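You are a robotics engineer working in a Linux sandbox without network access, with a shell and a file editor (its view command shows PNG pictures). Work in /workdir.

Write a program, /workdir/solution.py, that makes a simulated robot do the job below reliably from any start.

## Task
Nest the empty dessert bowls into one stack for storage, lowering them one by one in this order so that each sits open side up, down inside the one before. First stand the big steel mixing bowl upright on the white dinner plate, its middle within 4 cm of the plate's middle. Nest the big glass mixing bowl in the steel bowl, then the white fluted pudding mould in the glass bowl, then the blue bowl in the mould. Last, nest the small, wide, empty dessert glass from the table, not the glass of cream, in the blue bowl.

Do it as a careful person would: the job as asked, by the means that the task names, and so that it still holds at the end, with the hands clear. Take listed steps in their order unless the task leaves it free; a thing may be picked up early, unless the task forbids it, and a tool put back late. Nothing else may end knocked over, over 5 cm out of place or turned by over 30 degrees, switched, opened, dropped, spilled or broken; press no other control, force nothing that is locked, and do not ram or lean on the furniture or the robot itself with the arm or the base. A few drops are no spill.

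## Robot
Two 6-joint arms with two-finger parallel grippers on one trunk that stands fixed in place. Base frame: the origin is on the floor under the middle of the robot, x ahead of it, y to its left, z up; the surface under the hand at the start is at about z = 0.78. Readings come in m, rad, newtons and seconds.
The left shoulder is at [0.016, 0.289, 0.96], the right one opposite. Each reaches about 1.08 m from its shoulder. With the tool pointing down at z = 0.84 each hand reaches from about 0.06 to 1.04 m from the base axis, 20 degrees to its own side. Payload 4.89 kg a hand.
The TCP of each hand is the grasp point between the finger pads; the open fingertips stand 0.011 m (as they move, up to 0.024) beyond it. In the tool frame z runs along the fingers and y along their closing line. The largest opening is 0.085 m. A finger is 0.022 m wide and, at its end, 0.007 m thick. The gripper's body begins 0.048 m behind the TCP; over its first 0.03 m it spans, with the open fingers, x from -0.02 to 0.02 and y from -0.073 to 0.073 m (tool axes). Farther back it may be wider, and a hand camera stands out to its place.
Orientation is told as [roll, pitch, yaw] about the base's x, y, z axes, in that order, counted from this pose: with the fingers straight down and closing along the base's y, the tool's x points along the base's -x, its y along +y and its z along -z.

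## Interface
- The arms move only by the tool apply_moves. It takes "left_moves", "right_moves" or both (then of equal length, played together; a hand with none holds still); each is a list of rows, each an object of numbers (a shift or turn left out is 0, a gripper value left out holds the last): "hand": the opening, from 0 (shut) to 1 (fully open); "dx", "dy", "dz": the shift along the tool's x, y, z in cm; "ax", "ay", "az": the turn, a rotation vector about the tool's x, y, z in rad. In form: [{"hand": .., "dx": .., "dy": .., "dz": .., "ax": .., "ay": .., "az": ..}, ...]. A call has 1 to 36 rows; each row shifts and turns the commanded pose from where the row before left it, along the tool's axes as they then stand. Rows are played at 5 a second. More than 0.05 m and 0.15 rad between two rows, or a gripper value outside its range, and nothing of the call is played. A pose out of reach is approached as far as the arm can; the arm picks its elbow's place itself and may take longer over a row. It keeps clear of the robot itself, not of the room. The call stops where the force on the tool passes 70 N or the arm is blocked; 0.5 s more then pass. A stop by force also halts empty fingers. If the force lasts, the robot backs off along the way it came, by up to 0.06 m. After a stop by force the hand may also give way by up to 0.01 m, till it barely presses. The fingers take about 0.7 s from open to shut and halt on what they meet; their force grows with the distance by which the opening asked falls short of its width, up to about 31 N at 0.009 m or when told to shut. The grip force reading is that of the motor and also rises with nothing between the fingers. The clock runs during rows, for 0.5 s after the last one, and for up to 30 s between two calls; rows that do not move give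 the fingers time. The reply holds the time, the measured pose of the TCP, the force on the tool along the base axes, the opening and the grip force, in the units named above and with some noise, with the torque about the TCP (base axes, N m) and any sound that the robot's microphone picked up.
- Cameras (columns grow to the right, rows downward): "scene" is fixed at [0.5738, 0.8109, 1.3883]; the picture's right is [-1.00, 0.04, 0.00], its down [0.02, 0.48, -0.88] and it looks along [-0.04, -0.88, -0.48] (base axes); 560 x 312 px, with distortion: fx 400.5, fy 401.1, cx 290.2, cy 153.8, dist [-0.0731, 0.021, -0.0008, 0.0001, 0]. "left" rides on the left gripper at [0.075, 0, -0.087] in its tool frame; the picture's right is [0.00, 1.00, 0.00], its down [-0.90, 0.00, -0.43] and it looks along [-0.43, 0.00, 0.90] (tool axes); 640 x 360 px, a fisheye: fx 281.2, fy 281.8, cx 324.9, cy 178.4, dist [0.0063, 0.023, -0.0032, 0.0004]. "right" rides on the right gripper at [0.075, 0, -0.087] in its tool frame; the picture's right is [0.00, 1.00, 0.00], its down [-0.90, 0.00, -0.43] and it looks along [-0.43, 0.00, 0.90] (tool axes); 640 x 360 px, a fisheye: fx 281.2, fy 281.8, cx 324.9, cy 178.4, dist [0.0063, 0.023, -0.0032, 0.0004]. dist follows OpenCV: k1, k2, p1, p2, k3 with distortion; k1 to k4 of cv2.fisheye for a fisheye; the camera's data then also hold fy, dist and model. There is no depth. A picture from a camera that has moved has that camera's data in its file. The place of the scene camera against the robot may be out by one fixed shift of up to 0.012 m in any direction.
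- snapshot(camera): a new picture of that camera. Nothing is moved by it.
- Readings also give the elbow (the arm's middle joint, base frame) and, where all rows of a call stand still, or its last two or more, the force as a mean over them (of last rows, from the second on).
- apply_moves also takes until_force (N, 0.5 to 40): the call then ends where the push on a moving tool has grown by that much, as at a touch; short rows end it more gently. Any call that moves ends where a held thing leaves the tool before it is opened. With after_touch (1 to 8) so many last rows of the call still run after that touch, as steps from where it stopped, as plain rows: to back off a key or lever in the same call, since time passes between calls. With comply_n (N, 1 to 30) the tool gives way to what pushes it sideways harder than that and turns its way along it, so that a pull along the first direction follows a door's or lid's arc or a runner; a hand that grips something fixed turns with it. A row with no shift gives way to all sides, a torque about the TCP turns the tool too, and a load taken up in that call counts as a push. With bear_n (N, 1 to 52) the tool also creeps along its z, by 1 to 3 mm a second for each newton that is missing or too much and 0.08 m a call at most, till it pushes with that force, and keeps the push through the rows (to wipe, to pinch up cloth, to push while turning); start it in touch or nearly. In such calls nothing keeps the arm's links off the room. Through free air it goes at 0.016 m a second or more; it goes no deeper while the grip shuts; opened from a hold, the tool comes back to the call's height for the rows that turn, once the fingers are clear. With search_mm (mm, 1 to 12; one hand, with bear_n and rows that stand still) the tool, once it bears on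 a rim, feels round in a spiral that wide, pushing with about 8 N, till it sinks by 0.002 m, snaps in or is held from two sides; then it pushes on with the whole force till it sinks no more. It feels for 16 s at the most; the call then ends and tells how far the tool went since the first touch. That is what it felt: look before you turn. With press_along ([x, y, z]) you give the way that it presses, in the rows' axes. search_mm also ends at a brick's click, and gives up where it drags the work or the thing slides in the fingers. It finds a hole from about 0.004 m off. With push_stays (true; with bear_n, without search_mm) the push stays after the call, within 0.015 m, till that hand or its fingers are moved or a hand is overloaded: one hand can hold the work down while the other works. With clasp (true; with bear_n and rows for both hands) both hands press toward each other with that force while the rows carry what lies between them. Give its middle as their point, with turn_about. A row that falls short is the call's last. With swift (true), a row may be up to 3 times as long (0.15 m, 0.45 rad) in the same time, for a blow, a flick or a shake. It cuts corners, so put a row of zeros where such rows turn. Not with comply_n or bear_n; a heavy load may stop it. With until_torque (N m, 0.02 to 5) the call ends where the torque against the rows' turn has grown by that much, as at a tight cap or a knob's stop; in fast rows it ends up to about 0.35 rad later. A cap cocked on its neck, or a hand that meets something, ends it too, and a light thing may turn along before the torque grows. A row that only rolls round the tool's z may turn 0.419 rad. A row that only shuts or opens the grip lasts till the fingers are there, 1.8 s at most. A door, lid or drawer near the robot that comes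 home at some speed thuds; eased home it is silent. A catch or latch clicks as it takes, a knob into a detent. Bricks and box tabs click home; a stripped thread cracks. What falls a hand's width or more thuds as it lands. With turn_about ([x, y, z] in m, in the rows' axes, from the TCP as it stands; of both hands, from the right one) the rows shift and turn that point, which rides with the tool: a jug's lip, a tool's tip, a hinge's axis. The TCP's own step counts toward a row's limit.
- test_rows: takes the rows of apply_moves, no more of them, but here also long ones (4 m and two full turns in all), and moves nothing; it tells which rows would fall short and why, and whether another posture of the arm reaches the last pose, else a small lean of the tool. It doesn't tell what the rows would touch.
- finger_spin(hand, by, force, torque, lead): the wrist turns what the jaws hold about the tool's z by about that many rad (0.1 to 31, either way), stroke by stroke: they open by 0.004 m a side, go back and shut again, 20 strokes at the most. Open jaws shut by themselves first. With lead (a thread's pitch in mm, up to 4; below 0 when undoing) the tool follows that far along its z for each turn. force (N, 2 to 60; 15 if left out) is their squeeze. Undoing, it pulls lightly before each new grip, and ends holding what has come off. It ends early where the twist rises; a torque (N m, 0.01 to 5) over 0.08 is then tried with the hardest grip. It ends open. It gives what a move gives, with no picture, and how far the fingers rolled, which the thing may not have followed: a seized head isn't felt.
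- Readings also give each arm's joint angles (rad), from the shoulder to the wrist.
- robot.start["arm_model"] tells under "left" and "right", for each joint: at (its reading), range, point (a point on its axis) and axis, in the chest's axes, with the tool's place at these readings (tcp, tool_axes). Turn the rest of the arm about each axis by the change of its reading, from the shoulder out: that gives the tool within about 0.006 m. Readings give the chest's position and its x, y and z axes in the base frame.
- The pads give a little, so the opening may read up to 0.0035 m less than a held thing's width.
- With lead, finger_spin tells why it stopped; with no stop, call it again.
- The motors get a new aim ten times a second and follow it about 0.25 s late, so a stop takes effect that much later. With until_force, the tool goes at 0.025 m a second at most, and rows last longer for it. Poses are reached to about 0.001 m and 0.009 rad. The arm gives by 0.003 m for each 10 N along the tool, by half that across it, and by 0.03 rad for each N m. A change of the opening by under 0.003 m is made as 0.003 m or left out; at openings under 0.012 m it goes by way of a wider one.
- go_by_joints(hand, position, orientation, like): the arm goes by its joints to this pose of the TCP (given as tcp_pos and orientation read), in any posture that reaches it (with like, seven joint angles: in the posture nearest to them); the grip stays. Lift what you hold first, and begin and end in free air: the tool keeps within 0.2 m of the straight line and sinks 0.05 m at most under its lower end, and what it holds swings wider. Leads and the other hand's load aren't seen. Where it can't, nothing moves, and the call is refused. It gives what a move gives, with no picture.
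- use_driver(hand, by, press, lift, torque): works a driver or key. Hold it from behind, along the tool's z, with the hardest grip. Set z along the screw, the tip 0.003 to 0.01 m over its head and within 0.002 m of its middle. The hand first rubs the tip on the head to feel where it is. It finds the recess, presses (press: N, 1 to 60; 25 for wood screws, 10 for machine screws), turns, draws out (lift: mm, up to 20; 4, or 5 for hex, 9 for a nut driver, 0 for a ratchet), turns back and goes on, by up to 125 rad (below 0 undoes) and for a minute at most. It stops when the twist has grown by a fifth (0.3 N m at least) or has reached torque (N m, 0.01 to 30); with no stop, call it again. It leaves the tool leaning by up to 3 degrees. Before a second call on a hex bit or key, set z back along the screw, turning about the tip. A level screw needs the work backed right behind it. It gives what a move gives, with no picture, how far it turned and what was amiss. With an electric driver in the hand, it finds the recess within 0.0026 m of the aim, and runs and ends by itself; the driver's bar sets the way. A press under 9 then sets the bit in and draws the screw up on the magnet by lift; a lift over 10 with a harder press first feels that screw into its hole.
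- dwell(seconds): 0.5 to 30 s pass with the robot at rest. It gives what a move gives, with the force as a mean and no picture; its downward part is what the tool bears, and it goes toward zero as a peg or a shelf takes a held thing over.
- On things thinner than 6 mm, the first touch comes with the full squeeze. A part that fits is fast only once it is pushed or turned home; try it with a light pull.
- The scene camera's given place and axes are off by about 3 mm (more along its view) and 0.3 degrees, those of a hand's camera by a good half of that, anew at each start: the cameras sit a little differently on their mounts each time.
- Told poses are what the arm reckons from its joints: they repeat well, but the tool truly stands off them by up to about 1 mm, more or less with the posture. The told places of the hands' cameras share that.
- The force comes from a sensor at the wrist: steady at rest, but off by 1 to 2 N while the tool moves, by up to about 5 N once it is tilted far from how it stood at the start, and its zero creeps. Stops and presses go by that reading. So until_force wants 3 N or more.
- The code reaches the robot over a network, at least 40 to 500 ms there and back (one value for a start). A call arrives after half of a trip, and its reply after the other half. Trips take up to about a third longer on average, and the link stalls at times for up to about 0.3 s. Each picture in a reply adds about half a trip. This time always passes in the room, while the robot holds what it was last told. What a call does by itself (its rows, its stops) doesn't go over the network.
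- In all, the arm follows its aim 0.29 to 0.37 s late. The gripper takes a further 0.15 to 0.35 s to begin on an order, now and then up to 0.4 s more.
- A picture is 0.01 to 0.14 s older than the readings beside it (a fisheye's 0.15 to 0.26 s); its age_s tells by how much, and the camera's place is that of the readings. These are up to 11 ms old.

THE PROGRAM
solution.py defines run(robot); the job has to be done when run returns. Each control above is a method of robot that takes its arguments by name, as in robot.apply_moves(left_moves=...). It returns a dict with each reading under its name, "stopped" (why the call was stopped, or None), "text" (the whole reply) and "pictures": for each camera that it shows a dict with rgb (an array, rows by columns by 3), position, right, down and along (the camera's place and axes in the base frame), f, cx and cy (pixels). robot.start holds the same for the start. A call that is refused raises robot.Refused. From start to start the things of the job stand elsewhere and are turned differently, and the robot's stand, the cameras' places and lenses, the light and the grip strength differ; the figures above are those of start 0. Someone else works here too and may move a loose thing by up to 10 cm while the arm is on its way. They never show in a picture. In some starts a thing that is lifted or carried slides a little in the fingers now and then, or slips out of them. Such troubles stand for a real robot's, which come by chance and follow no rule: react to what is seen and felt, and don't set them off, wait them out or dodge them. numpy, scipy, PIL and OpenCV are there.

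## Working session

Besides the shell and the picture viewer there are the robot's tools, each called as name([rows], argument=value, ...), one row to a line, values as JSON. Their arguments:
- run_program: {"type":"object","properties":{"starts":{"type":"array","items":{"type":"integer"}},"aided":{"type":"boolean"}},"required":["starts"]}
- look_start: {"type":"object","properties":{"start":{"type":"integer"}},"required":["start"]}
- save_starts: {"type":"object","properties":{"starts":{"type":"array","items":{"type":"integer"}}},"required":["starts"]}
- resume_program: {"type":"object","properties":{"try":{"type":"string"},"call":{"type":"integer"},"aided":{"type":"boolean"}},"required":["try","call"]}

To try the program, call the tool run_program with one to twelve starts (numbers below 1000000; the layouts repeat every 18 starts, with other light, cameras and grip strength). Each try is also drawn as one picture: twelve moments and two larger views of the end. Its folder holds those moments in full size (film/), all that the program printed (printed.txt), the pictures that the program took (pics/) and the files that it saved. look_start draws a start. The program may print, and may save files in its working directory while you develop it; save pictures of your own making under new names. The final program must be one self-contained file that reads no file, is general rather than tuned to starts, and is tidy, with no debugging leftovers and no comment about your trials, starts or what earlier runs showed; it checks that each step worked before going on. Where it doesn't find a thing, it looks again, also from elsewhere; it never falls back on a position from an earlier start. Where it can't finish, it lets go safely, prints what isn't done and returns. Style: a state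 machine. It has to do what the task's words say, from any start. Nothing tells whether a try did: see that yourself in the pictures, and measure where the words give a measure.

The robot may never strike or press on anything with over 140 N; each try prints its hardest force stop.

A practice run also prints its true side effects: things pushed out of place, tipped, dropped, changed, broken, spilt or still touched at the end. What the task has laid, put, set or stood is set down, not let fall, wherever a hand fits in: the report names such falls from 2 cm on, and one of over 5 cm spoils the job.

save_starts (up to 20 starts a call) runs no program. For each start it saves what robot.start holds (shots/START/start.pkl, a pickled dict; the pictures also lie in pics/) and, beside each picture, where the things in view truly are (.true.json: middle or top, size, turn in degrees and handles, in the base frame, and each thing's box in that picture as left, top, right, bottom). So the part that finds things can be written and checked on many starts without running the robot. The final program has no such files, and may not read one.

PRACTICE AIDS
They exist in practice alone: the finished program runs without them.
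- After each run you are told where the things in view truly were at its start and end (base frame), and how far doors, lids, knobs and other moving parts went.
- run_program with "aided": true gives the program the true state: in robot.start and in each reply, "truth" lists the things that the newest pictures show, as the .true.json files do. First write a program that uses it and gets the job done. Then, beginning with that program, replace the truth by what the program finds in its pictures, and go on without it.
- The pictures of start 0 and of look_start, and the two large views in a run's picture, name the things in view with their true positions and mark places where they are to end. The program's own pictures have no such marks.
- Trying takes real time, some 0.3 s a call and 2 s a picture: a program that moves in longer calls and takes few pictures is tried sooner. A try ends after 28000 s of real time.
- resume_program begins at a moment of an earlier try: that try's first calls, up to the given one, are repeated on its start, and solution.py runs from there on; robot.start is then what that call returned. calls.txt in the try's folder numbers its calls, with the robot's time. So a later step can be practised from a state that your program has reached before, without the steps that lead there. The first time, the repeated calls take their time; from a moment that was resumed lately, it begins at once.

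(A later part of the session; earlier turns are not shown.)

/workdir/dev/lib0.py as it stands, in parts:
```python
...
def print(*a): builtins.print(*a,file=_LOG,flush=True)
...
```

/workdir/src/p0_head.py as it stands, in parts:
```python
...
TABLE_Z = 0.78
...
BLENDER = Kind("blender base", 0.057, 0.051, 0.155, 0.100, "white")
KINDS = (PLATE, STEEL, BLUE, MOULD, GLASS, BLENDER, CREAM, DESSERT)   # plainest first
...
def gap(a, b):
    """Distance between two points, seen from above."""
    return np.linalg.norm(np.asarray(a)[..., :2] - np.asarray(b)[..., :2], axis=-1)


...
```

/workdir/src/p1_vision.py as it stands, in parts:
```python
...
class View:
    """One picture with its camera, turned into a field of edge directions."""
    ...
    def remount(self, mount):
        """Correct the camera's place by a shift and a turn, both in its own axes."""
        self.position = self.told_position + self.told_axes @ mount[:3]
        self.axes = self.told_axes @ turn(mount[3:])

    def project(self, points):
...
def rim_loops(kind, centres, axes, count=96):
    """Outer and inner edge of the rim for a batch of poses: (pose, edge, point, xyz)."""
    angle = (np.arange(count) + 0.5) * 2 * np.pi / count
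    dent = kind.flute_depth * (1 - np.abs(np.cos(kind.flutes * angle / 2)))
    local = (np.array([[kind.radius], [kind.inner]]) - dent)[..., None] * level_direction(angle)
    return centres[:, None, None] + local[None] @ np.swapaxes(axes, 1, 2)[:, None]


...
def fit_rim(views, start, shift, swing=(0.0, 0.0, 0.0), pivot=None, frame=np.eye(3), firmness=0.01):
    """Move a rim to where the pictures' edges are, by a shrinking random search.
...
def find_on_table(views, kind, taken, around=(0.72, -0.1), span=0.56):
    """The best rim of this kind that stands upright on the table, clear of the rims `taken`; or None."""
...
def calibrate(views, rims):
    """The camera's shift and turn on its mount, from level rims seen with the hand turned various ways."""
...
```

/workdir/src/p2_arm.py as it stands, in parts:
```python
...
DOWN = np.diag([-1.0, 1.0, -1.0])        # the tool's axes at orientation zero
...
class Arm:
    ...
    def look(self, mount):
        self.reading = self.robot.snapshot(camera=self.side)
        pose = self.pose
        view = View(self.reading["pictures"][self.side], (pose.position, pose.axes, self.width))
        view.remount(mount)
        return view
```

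```bash
cd /workdir && cat dev/hooks.py dev/ex5.py dev/t1.py dev/log.sh; cat dev/lib0.py dev/ex4.py
```

```text
# ---- development hooks
import pickle as _pk, time as _tm
_LOG=open('log.txt','w')
def log(*a): print(*a,file=_LOG,flush=True)
class Rec:
    def __init__(s,robot):
        s._r=robot; s.start=robot.start; s.Refused=robot.Refused; s.truth={}; s.n=0; s.shots=[]; s._note(robot.start); s.tag=''
    def _note(s,rep):
        s.fresh={}
        for t in rep.get('truth') or []:
            if 'centre' in t: s.truth[t['name']]=t; s.fresh[t['name']]=t
    def __getattr__(s,name):
        f=getattr(s._r,name)
        def call(**kw):
            rep=f(**kw); s.n+=1; s._note(rep)
            if name=='snapshot':
                pic=dict(rep['pictures'][kw['camera']]); pic['rgb']=cv2.imencode('.png',pic['rgb'][:,:,::-1])[1]
                s.shots.append(dict(n=s.n,tag=s.tag,pic=pic,truth=dict(s.fresh),read={k:v for k,v in rep.items() if k.startswith('right_')}))
            elif 'right_tcp_pos' in rep:
                log(f"  {s.n} t{rep['time_s']} {name[:5]} {rep['right_tcp_pos']} {rep['right_orientation']} F{rep['right_contact_force']} M{rep['right_moment']} w{rep['right_gripper_width']} g{rep['right_finger_force']} {(rep['stopped'] or '')[:75]}".replace(', ',' '))
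            return rep
        return call
    def save(s): _pk.dump(s.shots,open('shots.pkl','wb'))
def run(robot):
    r=Rec(robot); arm=Arm(r,'right'); left=Arm(r,'left')
    left.move(Pose.pointing_down([0.36,0.42,1.18]))
    for p,yaw in [((0.62,-0.28,1.18),1.3),((0.50,-0.12,1.18),0),((0.63,-0.08,1.18),-1.3),((0.80,-0.25,1.10),0)]:
        arm.move(Pose.pointing_down(p,yaw),width=0.085); r.tag='survey'; arm.look(np.zeros(6))
    log(robot.test_rows(right_moves=[{'dx':-40.}])['text']); log(robot.test_rows(right_moves=[{'dx':10.}]))
    r.save()
import pickle,json,sys,time
exec(open('src/p0_head.py').read()+open('src/p1_vision.py').read())
R0=np.diag([-1.,1,-1])
def tool(d,h): return np.array(d[h+'_tcp_pos']),Rotation.from_euler('xyz',d[h+'_orientation']).as_matrix()@R0,d[h+'_gripper_width']
for s in range(18):
    d=pickle.load(open(f'shots/{s}/start.pkl','rb')); T={}
    for c in ['scene','left','right']:
        for t in json.load(open(f'shots/{s}/pics/000_{c}.true.json'))['things']:
            if 'centre' in t: T[t['name']]=np.array(t['centre'])
    T.setdefault('drinking glass',T['dessert glass']+[0.088,-0.161,0]); T.setdefault('blender base',T['dessert glass']+[0.175,0.039,0])
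    t0=time.time(); V=[View(d['pictures'][c],tool(d,c)) for c in('left','right')]
    taken=[]; line=''
    for k in KINDS:
        r=find_on_table(V,k,taken)
        if r: taken.append(r); line+=f' {k.name[:5]} {gap(r.centre,T[k.name])*1000:3.0f} {r.support:.2f}'
        else: line+=f' {k.name[:5]}  -- ----'
    print(s,line,f'{time.time()-t0:.1f}s')
    if s==5:
        o=[np.hstack([v.rgb[:,:,::-1]*(0.5+0.5*v.fine[...,2:]),np.repeat(np.hypot(v.fine[...,:1],v.fine[...,1:2])*255,3,2)]) for v in V]; cv2.imwrite('/tmp/m.png',np.vstack(o))
#!/bin/bash
# compact view of an exploring run
grep -e TRUE -e dwell -e === -e stopped -e grip -e '^#' $1/log.txt | grep -v '!!' | sed 's/right //; s/left //; s/err \[[^]]*\] \[[^]]*\]//; s/stopped in row \([0-9]*\) ([a-z ]*): the force on the tool changed.*/TOUCH/; s/mixing bowl//; s/fluted pudding //' | cut -c1-150
import numpy as np, cv2, pickle, builtins
_LOG=open('log.txt','w')
def print(*a): builtins.print(*a,file=_LOG,flush=True)
from scipy.spatial.transform import Rotation as Rot
R0=np.diag([-1.,1,-1])
def rpy(o): return Rot.from_euler('xyz',o).as_matrix()@R0
def unit(v): v=np.asarray(v,float); return v/np.linalg.norm(v)
class Bot:
    def __init__(s,robot):
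        s.r=robot; s.last=robot.start; s.truth={}; s.note(robot.start); s.n=0; s.cmd={h:s.pose(h) for h in('left','right')}
    def note(s,rep):
        if 'left_tcp_pos' in rep or 'right_tcp_pos' in rep: s.last={**s.last,**rep}
        tr=rep.get('truth')
        if tr:
            if isinstance(tr,dict): tr=tr.get('things',tr)
            for t in tr:
                if 'centre' in t: s.truth[t['name']]=t
        return rep
    def pose(s,h): return np.array(s.last[h+'_tcp_pos']),rpy(s.last[h+'_orientation'])
    def rows(s,h,p,R,step=0.04,turn=0.12):
        p0,Ra=s.cmd[h]; rv=Rot.from_matrix(Ra.T@R).as_rotvec()
        n=int(max(1,np.ceil(np.linalg.norm(p-p0)/step),np.ceil(np.linalg.norm(rv)/turn)))
        out=[]
        for i in range(n):
            Ri=Ra@Rot.from_rotvec(rv*i/n).as_matrix(); d=Ri.T@(p-p0)/n*100
            out.append(dict(dx=d[0],dy=d[1],dz=d[2],ax=rv[0]/n,ay=rv[1]/n,az=rv[2]/n))
        return [{k:float(v) for k,v in r.items()} for r in out]
    def go(s,h,p,R=None,hand=None,step=0.04,turn=0.12,**kw):
        p=np.array(p,float)
        if R is None: R=s.cmd[h][1]
        rows=s.rows(h,p,R,step,turn)
        if hand is not None: rows[0]['hand']=hand
        for i in range(0,len(rows),36):
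            rep=s.note(s.r.apply_moves(**{h+'_moves':rows[i:i+36]},**kw))
            if rep['stopped']: break
        s.cmd[h]=(p,R)
        if rep['stopped'] or np.linalg.norm(s.pose(h)[0]-p)>0.012: s.cmd[h]=s.pose(h); print('   !!',[l for l in rep['text'].split('\n') if not l.startswith(('left_','right_','chest','time_s','left joints','right joints'))])
        s.show(h,'go',rep,p,R); return rep
    def dwell(s,h,t=0.6):
        rep=s.note(s.r.dwell(seconds=t)); s.show(h,'dwell',rep,*s.cmd[h]); return rep
    def tell(s,n):
        t=s.truth[n]; print('   TRUE',n,t['centre'],'tilt',t['tilt'],t['foot_top_z'],'yaw',t['yaw'])
    def show(s,h,tag,rep,p=None,R=None):
        q,Q=s.pose(h); e=''
        if p is not None: e=f'err {np.round((q-p)*1000,1)} {np.round(Rot.from_matrix(Q@R.T).as_rotvec(),3)}'
        print(f"t{s.last['time_s']} {h} {tag} {q} {e} F{s.last[h+'_contact_force']} M{s.last[h+'_moment']} w{s.last[h+'_gripper_width']} g{s.last[h+'_finger_force']} {rep['stopped'] or ''}")
    def grip(s,h,v,n=2):
        rep=s.note(s.r.apply_moves(**{h+'_moves':[{'hand':v}]+[{}]*n})); s.show(h,'grip',rep); return rep
    def snap(s,c,name=None):
        rep=s.note(s.r.snapshot(camera=c)); pic=rep['pictures'][c]
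        if name: pickle.dump(dict(pic=pic,truth=dict(s.truth),last={k:v for k,v in s.last.items() if k not in('pictures','truth')}),open(name+'.pkl','wb'))
        return pic
def look_R(fwd_yaw,pitch):
    return rpy([0,-pitch,fwd_yaw])
def cam_at(pos,target,flip=False):
    """TCP pose that puts the hand camera at pos looking at target"""
    d=np.array(target,float)-pos; yaw=np.arctan2(d[1],d[0]); el=np.arctan2(np.hypot(d[0],d[1]),-d[2])
    R=look_R(yaw,el-np.radians(25.5))
    return np.array(pos)-R@np.array([0.075,0,-0.087]),R
def rim_R(az,lean,side):
    """grip at azimuth az of the rim, leaning outward; side=+1: tool y points outward"""
    o=np.array([np.cos(az),np.sin(az),0]); up=np.array([0,0,1.])
    z=-np.cos(lean)*up-np.sin(lean)*o; y=side*(np.cos(lean)*o-np.sin(lean)*up)
    return np.column_stack([np.cross(y,z),y,z])

SPEC={'steel mixing bowl':dict(r=0.126,h=0.125,lean=12,depth=0.033),
'glass mixing bowl':dict(r=0.1135,h=0.101,lean=16,depth=0.033),
'fluted pudding mould':dict(r=0.085,h=0.08,lean=13,depth=0.025),
'blue bowl':dict(r=0.065,h=0.061,lean=21,depth=0.014),
'dessert glass':dict(r=0.043,h=0.063,lean=11,depth=0.02)}
ST,GL,MO,BL,DE=list(SPEC)
def outv(az): return np.array([np.cos(np.radians(az)),np.sin(np.radians(az)),0])
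def pick(b,n,h,az,side,up=1.08,**over):
    S={**SPEC[n],**over}; c=np.array(b.truth[n]['centre']); R=rim_R(np.radians(az),np.radians(S['lean']),side)
    print('==== pick',n,az,S)
    rim=np.array([c[0],c[1],0.78+S['h']])+S['r']*outv(az); p=rim+R[:,2]*(S['depth']-0.024); pre=p-R[:,2]*0.07
    b.go(h,[pre[0],pre[1],1.05],R,hand=0.45); b.go(h,pre); b.go(h,p,step=0.02)
    b.grip(h,0.0,2); b.go(h,p+[0,0,0.03],step=0.01); b.go(h,[p[0],p[1],up],step=0.03); b.snap(h); b.tell(n)
    return R.T@(np.array(b.truth[n]['centre'])-b.pose(h)[0])
def report(b,*names):
    b.snap('scene')
    for n in names: b.tell(n)

def place(b,n,h,host,side,tilt,hb,force,wide=0.022,out=0.002,shift=0.0):
    print('==== place',n,tilt,hb,force,wide,out,shift)
    S=SPEC[n]; p,R=b.cmd[h]; b.snap(h); c=np.array(b.truth[n]['centre']); b.snap('scene'); H=np.array(b.truth[host]['centre'])
    piv=R.T@(c+[0,0,hb-S['h']/2]-b.pose(h)[0])
    o=side*R[:,1]; o=unit([o[0],o[1],0]); R2=Rot.from_rotvec(np.cross(o,[0,0,1])*np.radians(tilt)).as_matrix()@R
    q=H+o*shift-R2@piv
    b.go(h,[q[0],q[1],max(p[2],1.0)],R2,step=0.03); b.go(h,[q[0],q[1],0.96],step=0.02); b.dwell(h)
    b.go(h,[q[0],q[1],0.85],step=0.004,until_force=force); b.dwell(h); b.snap(h,'in_'+n[:4]); report(b,*dict.fromkeys([ST,host,n]))
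    w=b.last[h+'_gripper_width']; p=b.cmd[h][0]-side*R2[:,1]*(wide/2-out)
    rows=b.rows(h,p,R2,step=0.0031); k=len(rows)
    for i,r in enumerate(rows): r['hand']=float((w+wide*(i+1)/k)/0.085)
    b.note(b.r.apply_moves(**{h+'_moves':rows+[{}]*2})); b.cmd[h]=(p,R2); b.dwell(h); report(b,*dict.fromkeys([ST,host,n]))
    b.go(h,p-R2[:,2]*0.04,step=0.01); b.go(h,p-R2[:,2]*0.04+[0,0,0.1]); b.snap(h); report(b,*dict.fromkeys([ST,host,n]))
def level(b,h,side,r=0.109,zend=0.905):
    print('==== level')
    p,R=b.cmd[h]; o=side*R[:,1]; o=unit([o[0],o[1],0]); H=np.array(b.truth[ST]['centre'])
    R2=rim_R(np.arctan2(o[1],o[0]),0,side); q=H+o*r
    b.go(h,[q[0],q[1],0.945+0.024],R2,hand=0.0); b.grip(h,0.0); b.dwell(h)
    for z in (0.928,0.922,0.916,0.911,0.907,0.904):
        b.go(h,[q[0],q[1],z+0.023],step=0.003); b.dwell(h,0.5); report(b,ST,GL)
    b.go(h,[q[0],q[1],1.02]); report(b,ST,GL)
def run(robot):
    b=Bot(robot)
    pick(b,ST,'left',90,1,up=0.96); place(b,ST,'left','dinner plate',1,0,0,3)
    b.go('left',[0.45,0.3,1.15])
    pick(b,GL,'right',180,1,depth=0.033); place(b,GL,'right',ST,1,15,0.11,5); level(b,'right',1)
    pick(b,MO,'right',180,1); place(b,MO,'right',GL,1,10,0.03,5)
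    pick(b,BL,'right',215,1); place(b,BL,'right',MO,1,12,0.03,3)
    b.go('right',[0.5,-0.4,1.15])
    pick(b,DE,'left',110,1); place(b,DE,'left',BL,1,3,0,3)
    st=b.truth[ST]['centre']; b.go('left',[st[0],st[1],1.1],rpy([0,0,0]),hand=1); b.snap('left','end'); report(b,ST,GL,MO,BL,DE)
```

```bash
cd /workdir && python - <<'E'
import re
s=open('src/p2_arm.py').read()
s=s.replace('''        self.reading = self.robot.snapshot(camera=self.side)
        pose = self.pose
        view = View(self.reading["pictures"][self.side], (pose.position, pose.axes, self.width))
''','''        picture = self.robot.snapshot(camera=self.side)["pictures"][self.side]
        pose = self.pose
        view = View(picture, (pose.position, pose.axes, self.width))
''')
open('src/p2_arm.py','w').write(s)
h=open('dev/hooks.py').read()
h=h.replace("s.tag=''\n","s.tag=''; s.last=robot.start\n")
h=h.replace("read={k:v for k,v in rep.items() if k.startswith('right_')}","read={k:v for k,v in s.last.items() if k.startswith('right_')}")
h=h.replace("            elif 'right_tcp_pos' in rep:\n","            elif 'right_tcp_pos' in rep:\n                s.last=rep\n")
open('dev/hooks.py','w').write(h)
E
cat src/p0_head.py src/p1_vision.py src/p2_arm.py src/p3_plan.py dev/hooks.py dev/ex5.py > solution.py; python -c "import solution"; rm -f log.txt; python - <<'E'
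import pickle
d=pickle.load(open('/workdir/shots/0/start.pkl','rb'))
print(d.keys()); print(d['arm_model']['right']); print(d['text'][:1500])
E
```

```text
dict_keys(['stopped', 'text', 'time_s', 'left_tcp_pos', 'left_orientation', 'left_contact_force', 'left_moment', 'left_gripper_width', 'left_finger_force', 'left_joint angles', 'left_elbow', 'right_tcp_pos', 'right_orientation', 'right_contact_force', 'right_moment', 'right_gripper_width', 'right_finger_force', 'right_joint angles', 'right_elbow', 'chest position', 'chest axes', 'pictures', 'arm_model'])
{'at': [-0.02391, -0.17034, 0.0, 1.55264, 1.38056, 1.57097, -0.02548], 'range': [[-2.96706, 2.96706], [-1.65806, 1.95477], [0.0, 0.0], [0.03491, 2.86234], [-1.15192, 4.76475], [-2.96706, 2.96706], [-3.05433, 3.05433]], 'point': [[0.06, -0.42, 0.0], [0.0633, -0.282, 0.0], [0.0633, -0.282, 0.0], [-0.0119, -0.4113, 0.4188], [0.3731, -0.4205, 0.4923], [0.3761, -0.2935, 0.4923], [0.4759, -0.2959, 0.3922]], 'axis': [[0.0, 0.0, 1.0], [0.0239, 0.9997, 0.0], [0.0, 0.0, 0.0], [0.0239, 0.9997, 0.0], [-0.0239, -0.9997, 0.0], [-0.9997, 0.0239, 0.0016], [-0.0016, -0.0002, -1.0]], 'slides': [False, False, False, False, False, False, False], 'tcp': [0.4757, -0.2959, 0.2501], 'tool_axes': [[-1.0, -0.0016, 0.0016], [-0.0016, 1.0, -0.0002], [-0.0016, -0.0002, -1.0]]}
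time_s: 0.0
left_tcp_pos: [0.5487, 0.1147, 1.1409]
left_orientation: [0.0, 0.0, 0.0]
left_contact_force: [0.0, 0.0, 0.0]
left_moment: [0.0, 0.0, 0.0]
left_gripper_width: 0.0853
left_finger_force: 0.0
left_joint angles: [0.323, 0.161, 0.0, 1.4, 1.562, 1.571, 0.323]
left_elbow: [0.1232, 0.392, 1.379]
right_tcp_pos: [0.4757, -0.2961, 1.2101]
right_orientation: [0.0, 0.002, 0.002]
right_contact_force: [0.0, 0.0, 0.0]
right_moment: [0.0, 0.0, 0.0]
right_gripper_width: 0.0853
right_finger_force: 0.1
right_joint angles: [-0.024, -0.171, 0.0, 1.553, 1.381, 1.571, -0.026]
right_elbow: [-0.0121, -0.411, 1.3791]
chest position: [-0.0001, 0.0001, 0.96]
chest axes: [[1.0, 0.0, 0.0], [0.0, 1.0, 0.0], [0.0, 0.0, 1.0]]
```

run_program(starts=[5], aided=true)

```text
start 5: the program ran to its end; ended at 19 s after 11 calls; force stops 0; side effects: none; picture: runs/008_start5/film.png
truly, at the start (base frame, m): steel mixing bowl middle [0.52, 0.221, 0.842], turned 90.0 degrees; dinner plate middle [0.57, -0.12, 0.792], turned -90.0 degrees; glass mixing bowl middle [0.865, -0.407, 0.83], turned -100.0 degrees; steel bowl top [0.52, 0.221, 0.784], turned 90.0 degrees; fluted pudding mould middle [0.511, -0.42, 0.82], turned -47.0 degrees; glass bowl top [0.865, -0.407, 0.786], turned -100.0 degrees; blue bowl middle [0.992, -0.151, 0.811], turned -57.0 degrees; mould top [0.511, -0.42, 0.785], turned -47.0 degrees; dessert glass middle [0.72, 0.02, 0.811], turned -90.0 degrees
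truly, at the end (base frame, m): steel mixing bowl middle [0.52, 0.221, 0.842], turned 90.0 degrees; dinner plate middle [0.57, -0.12, 0.792], turned -90.0 degrees; glass mixing bowl middle [0.865, -0.407, 0.83], turned -100.0 degrees; steel bowl top [0.52, 0.221, 0.784], turned 90.0 degrees; fluted pudding mould middle [0.511, -0.42, 0.82], turned -47.0 degrees; glass bowl top [0.865, -0.407, 0.786], turned -100.0 degrees; blue bowl middle [0.992, -0.151, 0.811], turned -57.0 degrees; mould top [0.511, -0.42, 0.785], turned -47.0 degrees; dessert glass middle [0.72, 0.02, 0.811], turned -90.0 degrees; blue bowl top [0.992, -0.151, 0.784], turned -57.0 degrees; drinking glass middle [0.808, -0.14, 0.826], turned -90.0 degrees; jug safety pin middle [0.933, 0.059, 0.919], slid to -0.0 (shut 0.0, open 0.005); blender speed dial middle [0.807, 0.059, 0.857], turned to 0.0 degrees (shut 0.0, open 135.0); blender base middle [0.895, 0.059, 0.857], turned -90.0 degrees; pulse button middle [0.813, 0.054, 0.818], slid to -0.0 (shut 0.0, open 0.003)
truly, parts that move: blender speed dial turns from 0 (shut) to 135 (open) degrees: 0 at the start, 0 to 0 on the way, 0 at the end; pulse button slides from 0 (shut) to 3 (open) mm: -0 at the start, -0 to -0 on the way, -0 at the end; jug safety pin slides from 0 (shut) to 5 (open) mm: -0 at the start, -0 to -0 on the way, -0 at the end
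```

```bash
cd /workdir && cat runs/008_start5/log.txt | cut -c1-600; ls runs/008_start5 runs/008_start5/pics
```

```text
  1 t3.4 apply [0.5632 -0.4513 1.1348] [0.0 0.0 0.0] F[0.1 0.3 -0.3] M[-0.05 0.02 -0.01] w0.0851 g0.1 
  2 t6.9 apply [0.6205 -0.2802 1.1799] [-0.004 0.0 1.299] F[-0.8 -0.2 -0.3] M[0.04 -0.1 -0.01] w0.0851 g0.1 
  4 t10.8 apply [0.5001 -0.1199 1.1798] [-0.004 0.0 0.0] F[-0.3 0.8 0.3] M[-0.11 -0.03 -0.02] w0.0851 g0.1 
  6 t14.6 apply [0.6299 -0.0796 1.1797] [-0.004 0.002 -1.297] F[0.3 1.2 0.6] M[-0.17 0.06 -0.01] w0.0851 g0.0 
  8 t18.4 apply [0.7997 -0.2496 1.0998] [0.003 -0.003 -0.002] F[0.4 0.7 0.4] M[-0.1 0.06 -0.01] w0.0851 g0.1 
right hand would fall short: row 1 (row 1: joint 3 at its end (1 is at the shoulder); short by 0.322 m and 0.0 rad; no clear posture reaches the last pose from here)
{'stopped': None, 'text': 'every row is in reach', 'every row is in reach': '', 'truth': [{'name': 'steel mixing bowl', 'centre': [0.52, 0.221, 0.842], 'size': [0.26, 0.256, 0.125], 'yaw': 90.0, 'tilt': 0, 'foot_top_z': [0.78, 0.905]}, {'name': 'dinner plate', 'centre': [0.57, -0.12, 0.792], 'size': [0.27, 0.266, 0.025], 'yaw': -90.0, 'tilt': 0, 'foot_top_z': [0.78, 0.805]}, {'name': 'glass mixing bowl', 'centre': [0.865, -0.407, 0.83], 'size': [0.23, 0.23, 0.101], 'yaw': -100.0, 'tilt': 0, 'foot_top_z': [0.78, 0.881]}, {'name': 'steel bowl', 'top': [0.52, 0.221, 0.784], 'size': [0.089, 0.089]
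runs/008_start5:
calls.txt
film
film.png
log.txt
pics
printed.txt
shots.pkl
solution.py

runs/008_start5/pics:
000_left.json
000_left.png
000_right.json
000_right.png
000_scene.json
000_scene.png
004_right.json
004_right.png
006_right.json
006_right.png
009_right.json
009_right.png
011_right.json
011_right.png
```

run_program(starts=[6,7,8,12,13,0], aided=true)

```text
start 6: the program ran to its end; ended at 18 s after 11 calls; force stops 0; side effects: none; picture: runs/009_start6/film.png
truly, at the start (base frame, m): steel mixing bowl middle [0.55, 0.14, 0.842], turned -90.0 degrees; dinner plate middle [0.57, -0.17, 0.792], turned -90.0 degrees; glass mixing bowl middle [0.922, -0.41, 0.83], turned -86.0 degrees; steel bowl top [0.55, 0.14, 0.784], turned -90.0 degrees; fluted pudding mould middle [0.502, -0.465, 0.82], turned 18.0 degrees; glass bowl top [0.922, -0.41, 0.786], turned -86.0 degrees; blue bowl middle [1.089, -0.182, 0.811], turned -77.0 degrees; mould top [0.502, -0.465, 0.785], turned 18.0 degrees; dessert glass middle [0.72, -0.03, 0.811], turned -90.0 degrees; drinking glass middle [0.808, -0.191, 0.826], turned -90.0 degrees
truly, at the end (base frame, m): steel mixing bowl middle [0.55, 0.14, 0.842], turned -90.0 degrees; dinner plate middle [0.57, -0.17, 0.792], turned -90.0 degrees; glass mixing bowl middle [0.922, -0.41, 0.83], turned -86.0 degrees; steel bowl top [0.55, 0.14, 0.784], turned -90.0 degrees; fluted pudding mould middle [0.502, -0.465, 0.82], turned 18.0 degrees; glass bowl top [0.922, -0.41, 0.786], turned -86.0 degrees; blue bowl middle [1.089, -0.182, 0.811], turned -77.0 degrees; mould top [0.502, -0.465, 0.785], turned 18.0 degrees; dessert glass middle [0.72, -0.03, 0.811], turned -90.0 degrees; blue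 bowl top [1.089, -0.182, 0.784], turned -77.0 degrees; drinking glass middle [0.808, -0.191, 0.826], turned -90.0 degrees; jug safety pin middle [0.933, 0.009, 0.919], slid to -0.0 (shut 0.0, open 0.005); blender speed dial middle [0.807, 0.009, 0.857], turned to 0.0 degrees (shut 0.0, open 135.0); blender base middle [0.895, 0.009, 0.857], turned -90.0 degrees; pulse button middle [0.813, 0.004, 0.818], slid to -0.0 (shut 0.0, open 0.003)
truly, parts that move: blender speed dial turns from 0 (shut) to 135 (open) degrees: 0 at the start, 0 to 0 on the way, 0 at the end; pulse button slides from 0 (shut) to 3 (open) mm: -0 at the start, -0 to -0 on the way, -0 at the end; jug safety pin slides from 0 (shut) to 5 (open) mm: -0 at the start, -0 to -0 on the way, -0 at the end

start 7: the program ran to its end; ended at 23 s after 11 calls; force stops 0; side effects: none; picture: runs/009_start7/film.png
truly, at the start (base frame, m): steel mixing bowl middle [0.44, 0.243, 0.842], turned 90.0 degrees; dinner plate middle [0.52, -0.17, 0.792], turned -90.0 degrees; glass mixing bowl middle [0.798, -0.379, 0.83], turned -90.0 degrees; steel bowl top [0.44, 0.243, 0.784], turned 90.0 degrees; fluted pudding mould middle [0.459, -0.527, 0.82], turned -173.0 degrees; glass bowl top [0.798, -0.379, 0.786], turned -90.0 degrees; blue bowl middle [0.886, -0.18, 0.811], turned 94.0 degrees; mould top [0.459, -0.527, 0.785], turned -173.0 degrees; dessert glass middle [0.67, -0.03, 0.811], turned -90.0 degrees; blender speed dial middle [0.757, 0.009, 0.857], turned to 0.0 degrees (shut 0.0, open 135.0)
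truly, at the end (base frame, m): steel mixing bowl middle [0.44, 0.243, 0.842], turned 90.0 degrees; dinner plate middle [0.52, -0.17, 0.792], turned -90.0 degrees; glass mixing bowl middle [0.798, -0.379, 0.83], turned -90.0 degrees; steel bowl top [0.44, 0.243, 0.784], turned 90.0 degrees; fluted pudding mould middle [0.459, -0.527, 0.82], turned -173.0 degrees; glass bowl top [0.798, -0.379, 0.786], turned -90.0 degrees; blue bowl middle [0.886, -0.18, 0.811], turned 94.0 degrees; mould top [0.459, -0.527, 0.785], turned -173.0 degrees; dessert glass middle [0.67, -0.03, 0.811], turned -90.0 degrees; blue bowl top [0.886, -0.18, 0.784], turned 94.0 degrees; drinking glass middle [0.758, -0.191, 0.826], turned -90.0 degrees; jug safety pin middle [0.883, 0.009, 0.919], slid to -0.0 (shut 0.0, open 0.005); blender speed dial middle [0.757, 0.009, 0.857], turned to 0.0 degrees (shut 0.0, open 135.0); blender base middle [0.845, 0.009, 0.857], turned -90.0 degrees; pulse button middle [0.763, 0.004, 0.818], slid to -0.0 (shut 0.0, open 0.003)
truly, parts that move: blender speed dial turns from 0 (shut) to 135 (open) degrees: 0 at the start, 0 to 0 on the way, 0 at the end; pulse button slides from 0 (shut) to 3 (open) mm: -0 at the start, -0 to -0 on the way, -0 at the end; jug safety pin slides from 0 (shut) to 5 (open) mm: -0 at the start, -0 to -0 on the way, -0 at the end

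start 8: the program ran to its end; ended at 22 s after 11 calls; force stops 0; side effects: none; picture: runs/009_start8/film.png
truly, at the start (base frame, m): steel mixing bowl middle [0.5, 0.19, 0.842], turned -90.0 degrees; dinner plate middle [0.52, -0.12, 0.792], turned -90.0 degrees; glass mixing bowl middle [0.887, -0.389, 0.83], turned -157.0 degrees; steel bowl top [0.5, 0.19, 0.784], turned -90.0 degrees; fluted pudding mould middle [0.464, -0.411, 0.82], turned -124.0 degrees; glass bowl top [0.887, -0.389, 0.786], turned -157.0 degrees; blue bowl middle [0.994, -0.102, 0.811], turned 176.0 degrees; mould top [0.464, -0.411, 0.785], turned -124.0 degrees; dessert glass middle [0.67, 0.02, 0.811], turned -90.0 degrees; blender speed dial middle [0.757, 0.059, 0.857], turned to 0.0 degrees (shut 0.0, open 135.0); teaspoon middle [0.742, 0.274, 0.834], turned -75.0 degrees; pulse button middle [0.763, 0.054, 0.818], slid to -0.0 (shut 0.0, open 0.003); small black cup middle [0.748, 0.245, 0.808], turned -90.0 degrees; blender base middle [0.845, 0.059, 0.857], turned -90.0 degrees
truly, at the end (base frame, m): steel mixing bowl middle [0.5, 0.19, 0.842], turned -90.0 degrees; dinner plate middle [0.52, -0.12, 0.792], turned -90.0 degrees; glass mixing bowl middle [0.887, -0.389, 0.83], turned -157.0 degrees; steel bowl top [0.5, 0.19, 0.784], turned -90.0 degrees; fluted pudding mould middle [0.464, -0.411, 0.82], turned -124.0 degrees; glass bowl top [0.887, -0.389, 0.786], turned -157.0 degrees; blue bowl middle [0.994, -0.102, 0.811], turned 176.0 degrees; mould top [0.464, -0.411, 0.785], turned -124.0 degrees; dessert glass middle [0.67, 0.02, 0.811], turned -90.0 degrees; blue bowl top [0.994, -0.102, 0.784], turned 176.0 degrees; drinking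 glass middle [0.758, -0.141, 0.826], turned -90.0 degrees; jug safety pin middle [0.883, 0.059, 0.919], slid to -0.0 (shut 0.0, open 0.005); blender speed dial middle [0.757, 0.059, 0.857], turned to 0.0 degrees (shut 0.0, open 135.0); blender base middle [0.845, 0.059, 0.857], turned -90.0 degrees; pulse button middle [0.763, 0.054, 0.818], slid to -0.0 (shut 0.0, open 0.003)
truly, parts that move: blender speed dial turns from 0 (shut) to 135 (open) degrees: 0 at the start, 0 to 0 on the way, 0 at the end; pulse button slides from 0 (shut) to 3 (open) mm: -0 at the start, -0 to -0 on the way, -0 at the end; jug safety pin slides from 0 (shut) to 5 (open) mm: -0 at the start, -0 to -0 on the way, -0 at the end

start 12: the program ran to its end; ended at 19 s after 11 calls; force stops 0; side effects: none; picture: runs/009_start12/film.png
truly, at the start (base frame, m): steel mixing bowl middle [0.555, 0.167, 0.842], turned 175.0 degrees; dinner plate middle [0.52, -0.17, 0.792], turned -90.0 degrees; glass mixing bowl middle [0.841, -0.486, 0.83], turned -124.0 degrees; steel bowl top [0.555, 0.167, 0.784], turned 175.0 degrees; fluted pudding mould middle [0.513, -0.499, 0.82], turned 24.0 degrees; glass bowl top [0.841, -0.486, 0.786], turned -124.0 degrees; blue bowl middle [0.908, -0.223, 0.811], turned -90.0 degrees; mould top [0.513, -0.499, 0.785], turned 24.0 degrees; dessert glass middle [0.67, -0.03, 0.811], turned -90.0 degrees; blender speed dial middle [0.757, 0.009, 0.857], turned to 0.0 degrees (shut 0.0, open 135.0)
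truly, at the end (base frame, m): steel mixing bowl middle [0.555, 0.167, 0.842], turned 175.0 degrees; dinner plate middle [0.52, -0.17, 0.792], turned -90.0 degrees; glass mixing bowl middle [0.841, -0.486, 0.83], turned -124.0 degrees; steel bowl top [0.555, 0.167, 0.784], turned 175.0 degrees; fluted pudding mould middle [0.513, -0.499, 0.82], turned 24.0 degrees; glass bowl top [0.841, -0.486, 0.786], turned -124.0 degrees; blue bowl middle [0.908, -0.223, 0.811], turned -90.0 degrees; mould top [0.513, -0.499, 0.785], turned 24.0 degrees; dessert glass middle [0.67, -0.03, 0.811], turned -90.0 degrees; blue bowl top [0.908, -0.223, 0.784], turned -90.0 degrees; drinking glass middle [0.758, -0.191, 0.826], turned -90.0 degrees; jug safety pin middle [0.883, 0.009, 0.919], slid to -0.0 (shut 0.0, open 0.005); blender speed dial middle [0.757, 0.009, 0.857], turned to 0.0 degrees (shut 0.0, open 135.0); blender base middle [0.845, 0.009, 0.857], turned -90.0 degrees; pulse button middle [0.763, 0.004, 0.818], slid to -0.0 (shut 0.0, open 0.003)
truly, parts that move: blender speed dial turns from 0 (shut) to 135 (open) degrees: 0 at the start, 0 to 0 on the way, 0 at the end; pulse button slides from 0 (shut) to 3 (open) mm: -0 at the start, -0 to -0 on the way, -0 at the end; jug safety pin slides from 0 (shut) to 5 (open) mm: -0 at the start, -0 to -0 on the way, -0 at the end

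start 13: the program ran to its end; ended at 18 s after 11 calls; force stops 0; side effects: none; picture: runs/009_start13/film.png
truly, at the start (base frame, m): steel mixing bowl middle [0.5, 0.14, 0.842], turned -90.0 degrees; dinner plate middle [0.52, -0.17, 0.792], turned -90.0 degrees; glass mixing bowl middle [0.838, -0.476, 0.83], turned 112.0 degrees; steel bowl top [0.5, 0.14, 0.784], turned -90.0 degrees; fluted pudding mould middle [0.525, -0.51, 0.82], turned -125.0 degrees; glass bowl top [0.838, -0.476, 0.786], turned 112.0 degrees; blue bowl middle [0.908, -0.223, 0.811], turned -90.0 degrees; mould top [0.525, -0.51, 0.785], turned -125.0 degrees; dessert glass middle [0.697, 0.043, 0.811], turned -4.0 degrees; blender speed dial middle [0.757, 0.009, 0.857], turned to 0.0 degrees (shut 0.0, open 135.0)
truly, at the end (base frame, m): steel mixing bowl middle [0.5, 0.14, 0.842], turned -90.0 degrees; dinner plate middle [0.52, -0.17, 0.792], turned -90.0 degrees; glass mixing bowl middle [0.838, -0.476, 0.83], turned 112.0 degrees; steel bowl top [0.5, 0.14, 0.784], turned -90.0 degrees; fluted pudding mould middle [0.525, -0.51, 0.82], turned -125.0 degrees; glass bowl top [0.838, -0.476, 0.786], turned 112.0 degrees; blue bowl middle [0.908, -0.223, 0.811], turned -90.0 degrees; mould top [0.525, -0.51, 0.785], turned -125.0 degrees; dessert glass middle [0.697, 0.043, 0.811], turned -4.0 degrees; blue bowl top [0.908, -0.223, 0.784], turned -90.0 degrees; drinking glass middle [0.758, -0.191, 0.826], turned -90.0 degrees; jug safety pin middle [0.883, 0.009, 0.919], slid to -0.0 (shut 0.0, open 0.005); blender speed dial middle [0.757, 0.009, 0.857], turned to 0.0 degrees (shut 0.0, open 135.0); blender base middle [0.845, 0.009, 0.857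], turned -90.0 degrees; pulse button middle [0.763, 0.004, 0.818], slid to -0.0 (shut 0.0, open 0.003)
truly, parts that move: blender speed dial turns from 0 (shut) to 135 (open) degrees: 0 at the start, 0 to 0 on the way, 0 at the end; pulse button slides from 0 (shut) to 3 (open) mm: -0 at the start, -0 to -0 on the way, -0 at the end; jug safety pin slides from 0 (shut) to 5 (open) mm: -0 at the start, -0 to -0 on the way, -0 at the end

start 0: the program ran to its end; ended at 23 s after 11 calls; force stops 0; side effects: none; picture: runs/009_start0/film.png
truly, at the start (base frame, m): steel mixing bowl middle [0.5, 0.19, 0.842], turned -90.0 degrees; dinner plate middle [0.52, -0.12, 0.792], turned -90.0 degrees; glass mixing bowl middle [0.865, -0.415, 0.83], turned -166.0 degrees; steel bowl top [0.5, 0.19, 0.784], turned -90.0 degrees; fluted pudding mould middle [0.614, -0.403, 0.82], turned 174.0 degrees; glass bowl top [0.865, -0.415, 0.786], turned -166.0 degrees; blue bowl middle [0.962, -0.165, 0.811], turned -27.0 degrees; mould top [0.614, -0.403, 0.785], turned 174.0 degrees; dessert glass middle [0.67, 0.02, 0.811], turned -90.0 degrees; blender speed dial middle [0.757, 0.059, 0.857], turned to 0.0 degrees (shut 0.0, open 135.0); pulse button middle [0.763, 0.054, 0.818], slid to -0.0 (shut 0.0, open 0.003); teaspoon middle [0.742, 0.274, 0.834], turned -75.0 degrees; small black cup middle [0.748, 0.245, 0.808], turned -90.0 degrees; blender base middle [0.845, 0.059, 0.857], turned -90.0 degrees
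truly, at the end (base frame, m): steel mixing bowl middle [0.5, 0.19, 0.842], turned -90.0 degrees; dinner plate middle [0.52, -0.12, 0.792], turned -90.0 degrees; glass mixing bowl middle [0.865, -0.415, 0.83], turned -166.0 degrees; steel bowl top [0.5, 0.19, 0.784], turned -90.0 degrees; fluted pudding mould middle [0.614, -0.403, 0.82], turned 174.0 degrees; glass bowl top [0.865, -0.415, 0.786], turned -166.0 degrees; blue bowl middle [0.962, -0.165, 0.811], turned -27.0 degrees; mould top [0.614, -0.403, 0.785], turned 174.0 degrees; dessert glass middle [0.67, 0.02, 0.811], turned -90.0 degrees; blue bowl top [0.962, -0.165, 0.784], turned -27.0 degrees; drinking glass middle [0.758, -0.14, 0.826], turned -90.0 degrees; jug safety pin middle [0.883, 0.059, 0.919], slid to -0.0 (shut 0.0, open 0.005); blender speed dial middle [0.757, 0.059, 0.857], turned to 0.0 degrees (shut 0.0, open 135.0); blender base middle [0.845, 0.059, 0.857], turned -90.0 degrees; pulse button middle [0.763, 0.054, 0.818], slid to -0.0 (shut 0.0, open 0.003)
truly, parts that move: blender speed dial turns from 0 (shut) to 135 (open) degrees: 0 at the start, 0 to 0 on the way, 0 at the end; pulse button slides from 0 (shut) to 3 (open) mm: -0 at the start, -0 to -0 on the way, -0 at the end; jug safety pin slides from 0 (shut) to 5 (open) mm: -0 at the start, -0 to -0 on the way, -0 at the end
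```

```bash
cd /workdir && cat > dev/ld.py <<'E'
import pickle,json,sys,time,glob,os
_src=''.join(open(f'/workdir/src/{n}').read() for n in sorted(os.listdir('/workdir/src')) if n.endswith('.py'))
exec(_src)
def toolof(d,h='right'): return np.array(d[h+'_tcp_pos']),Rotation.from_euler('xyz',d[h+'_orientation']).as_matrix()@DOWN,d[h+'_gripper_width']
def load(run):
    out=pickle.load(open(f'{run}/shots.pkl','rb'))
    for s in out:
        s['pic']['rgb']=np.ascontiguousarray(cv2.imdecode(s['pic']['rgb'],1)[:,:,::-1])
    return out
def view(s): return View(s['pic'],toolof(s['read']))
def draw(v,rims,col=(0,255,0),img=None,scale=1):
    if img is None: img=cv2.resize(v.lens['rgb'][:,:,::-1],None,fx=scale,fy=scale,interpolation=cv2.INTER_CUBIC).copy()
    for r in rims:
        for loop in rim_loops(r.kind,r.centre[None],r.axes[None],48)[0][:1]:
            for p in (v.project(loop)+0.5)*scale-0.5:
                if abs(p).max()<5000: cv2.circle(img,(int(round(p[0])),int(round(p[1]))),1,col,-1)
    return img
E
cat > dev/t2.py <<'E'
exec(open('/workdir/dev/ld.py').read())
for run in sorted(glob.glob('runs/00[89]*')):
    S=load(run); T={}
    for s in S: T.update({k:np.array(t['centre']) for k,t in s['truth'].items()})
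    t0=time.time(); V=[view(s) for s in S]
    taken=[]; line=''
    for k in KINDS:
        r=find_on_table(V,k,taken)
        if r: taken.append(r); line+=f' {k.name[:5]} {gap(r.centre,T[k.name])*1000:3.1f} {r.support:.2f}'
        else: line+=f' {k.name[:5]}  -- ----'
    print(run,line,f'{time.time()-t0:.1f}s')
    m=calibrate(V,[r for r in taken if r.kind not in (BLENDER,)])
    for v in V: v.remount(m)
    taken=[fit_rim(V,r,(0.003,0.003,0.003)) for r in taken]
    print('    ',np.round(m*1000,1),f'{time.time()-t0:.1f}s'); print('     ',' '.join(f'{r.kind.name[:5]} {np.round((r.centre-[*T[r.kind.name][:2],TABLE_Z+r.kind.height])*1000,1)} {r.support:.2f}' for r in taken))
    ims=[draw(v,taken) for v in V]
    cv2.imwrite(f'/tmp/s_{run[-2:]}.png',np.vstack([np.hstack(ims[:2]),np.hstack(ims[2:4])]))
E
python dev/t2.py
```

```text
runs/008_start5  dinne 0.8 0.99 steel 3.8 0.97 blue  2.7 0.99 flute 2.4 0.97 glass 1.4 0.97 blend 1.1 0.95 drink 1.0 0.79 desse 2.5 0.93 5.4s
     [-0.1  0.  -2.1 -1.1 -0.1  2. ] 7.2s
      dinne [-0.  -0.6  2.5] 0.99 steel [-1.7 -2.3  0.7] 0.96 blue  [-1.8  0.4  1.5] 0.99 flute [1.1 1.8 4.5] 0.98 glass [-1.   0.1  1.3] 0.96 blend [1.2 1.9 0.4] 0.95 drink [ 1.  -1.2 -2.8] 0.82 desse [-1.1 -0.5 -0.7] 0.93
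runs/009_start0  dinne 0.3 0.99 steel 3.9 0.96 blue  3.1 0.99 flute 1.5 0.99 glass 3.8 0.94 blend 2.1 0.98 drink 0.9 0.90 desse 2.3 0.92 4.3s
     [-0.3 -0.3 -1.6 -1.8  1.5 -0.5] 5.5s
      dinne [0.1 0.  0.9] 0.99 steel [-0.7 -2.7  0.3] 0.95 blue  [-2.8  0.3  1. ] 0.99 flute [-0.   1.5  2.3] 0.99 glass [-1.5  1.3 -0. ] 0.94 blend [ 0.9 -0.5 -0.2] 0.99 drink [ 0.2 -0.7 -0.2] 0.90 desse [-0.7 -0.7 -1.3] 0.93
runs/009_start12  dinne 0.9 0.99 steel 1.6 0.93 blue  1.9 0.99 flute 2.9 0.98 glass 1.5 0.94 blend 3.4 0.99 drink 1.8 0.86 desse 0.8 0.96 3.2s
     [-0.4  0.1 -0.3  0.7  0.5  0.5] 4.5s
      dinne [ 0.9 -0.   2.1] 0.99 steel [-0.3 -1.4 -0.1] 0.95 blue  [0.8 0.7 2.2] 0.99 flute [1.9 0.8 2.4] 0.98 glass [ 1.2 -0.3  0.7] 0.94 blend [ 3.4  1.5 -0.1] 0.99 drink [1.7 0.6 0.2] 0.86 desse [ 0.4 -0.2 -0.7] 0.95
runs/009_start13  dinne 2.7 0.99 steel 1.6 0.96 blue  2.1 0.99 flute 2.1 0.98 glass 2.6 0.93 blend 4.5 0.99 drink 2.1 0.82 desse 2.3 0.88 3.7s
     [-1.1 -0.1 -0.3 -1.4  1.  -1.6] 4.9s
      dinne [-1.2  1.7  2.4] 0.99 steel [-1.6 -0.2  1.1] 0.96 blue  [-1.   1.5  1. ] 0.99 flute [-0.7  2.   1.7] 0.98 glass [-1.1  1.3  0.4] 0.92 blend [2.4 3.5 0. ] 0.99 drink [-0.2  1.7  0.1] 0.85 desse [-1.5  1.8 -0.5] 0.89
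runs/009_start6  dinne 0.5 0.97 steel 2.6 0.94 blue  4.9 0.97 flute 1.4 0.98 glass 4.3 0.96 blend 1.7 0.96 drink 1.3 0.78 desse 2.9 0.91 3.6s
     [ 1.7  0.8 -2.5 -1.4  1.4 -1.6] 4.8s
      dinne [-0.1  0.9  1.4] 0.99 steel [-0.3 -1.  -0.1] 0.94 blue  [-2.8 -0.3  1.9] 0.99 flute [-0.5  2.1  2.7] 0.98 glass [-2.8 -0.9  1.5] 0.96 blend [ 1.8 -0.1  0.3] 0.99 drink [0.5 0.3 0.2] 0.84 desse [-0.4 -0.  -1.2] 0.93
runs/009_start7  dinne 1.7 0.98 steel 3.6 0.88 blue  2.1 0.95 flute 1.9 0.97 glass 2.7 0.92 blend 1.9 0.99 drink 1.4 0.80 desse 2.5 0.94 3.6s
     [ 0.4  1.3  0.  -1.7  0.8  0.5] 5.0s
      dinne [-0.4  0.5  2.4] 0.99 steel [-1.6  2.2  0.9] 0.85 blue  [-1.2  0.4  1.6] 0.98 flute [0.5 1.  2.5] 0.97 glass [-0.9 -0.9  0.8] 0.92 blend [2.2 1.8 0.6] 0.99 drink [0.3 0.4 0.2] 0.80 desse [-0.7 -0.1 -1.3] 0.93
runs/009_start8  dinne 1.9 0.99 steel 2.2 0.95 blue  2.4 0.99 flute 4.4 0.98 glass 3.7 0.92 blend 2.4 0.99 drink 1.0 0.86 desse 1.9 0.92 4.8s
     [-1.1 -0.  -2.4 -0.6  0.7  0.5] 6.8s
      dinne [1.4 0.6 0.2] 0.99 steel [ 0.5 -1.8 -0.1] 0.94 blue  [-1.3  0.5  0.6] 0.99 flute [1.7 3.1 1.2] 0.98 glass [-1.5  1.9  0.1] 0.93 blend [ 2.5 -0.3 -0.1] 0.99 drink [1.1 0.7 0.1] 0.87 desse [ 0.7 -0.3 -2. ] 0.92
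```

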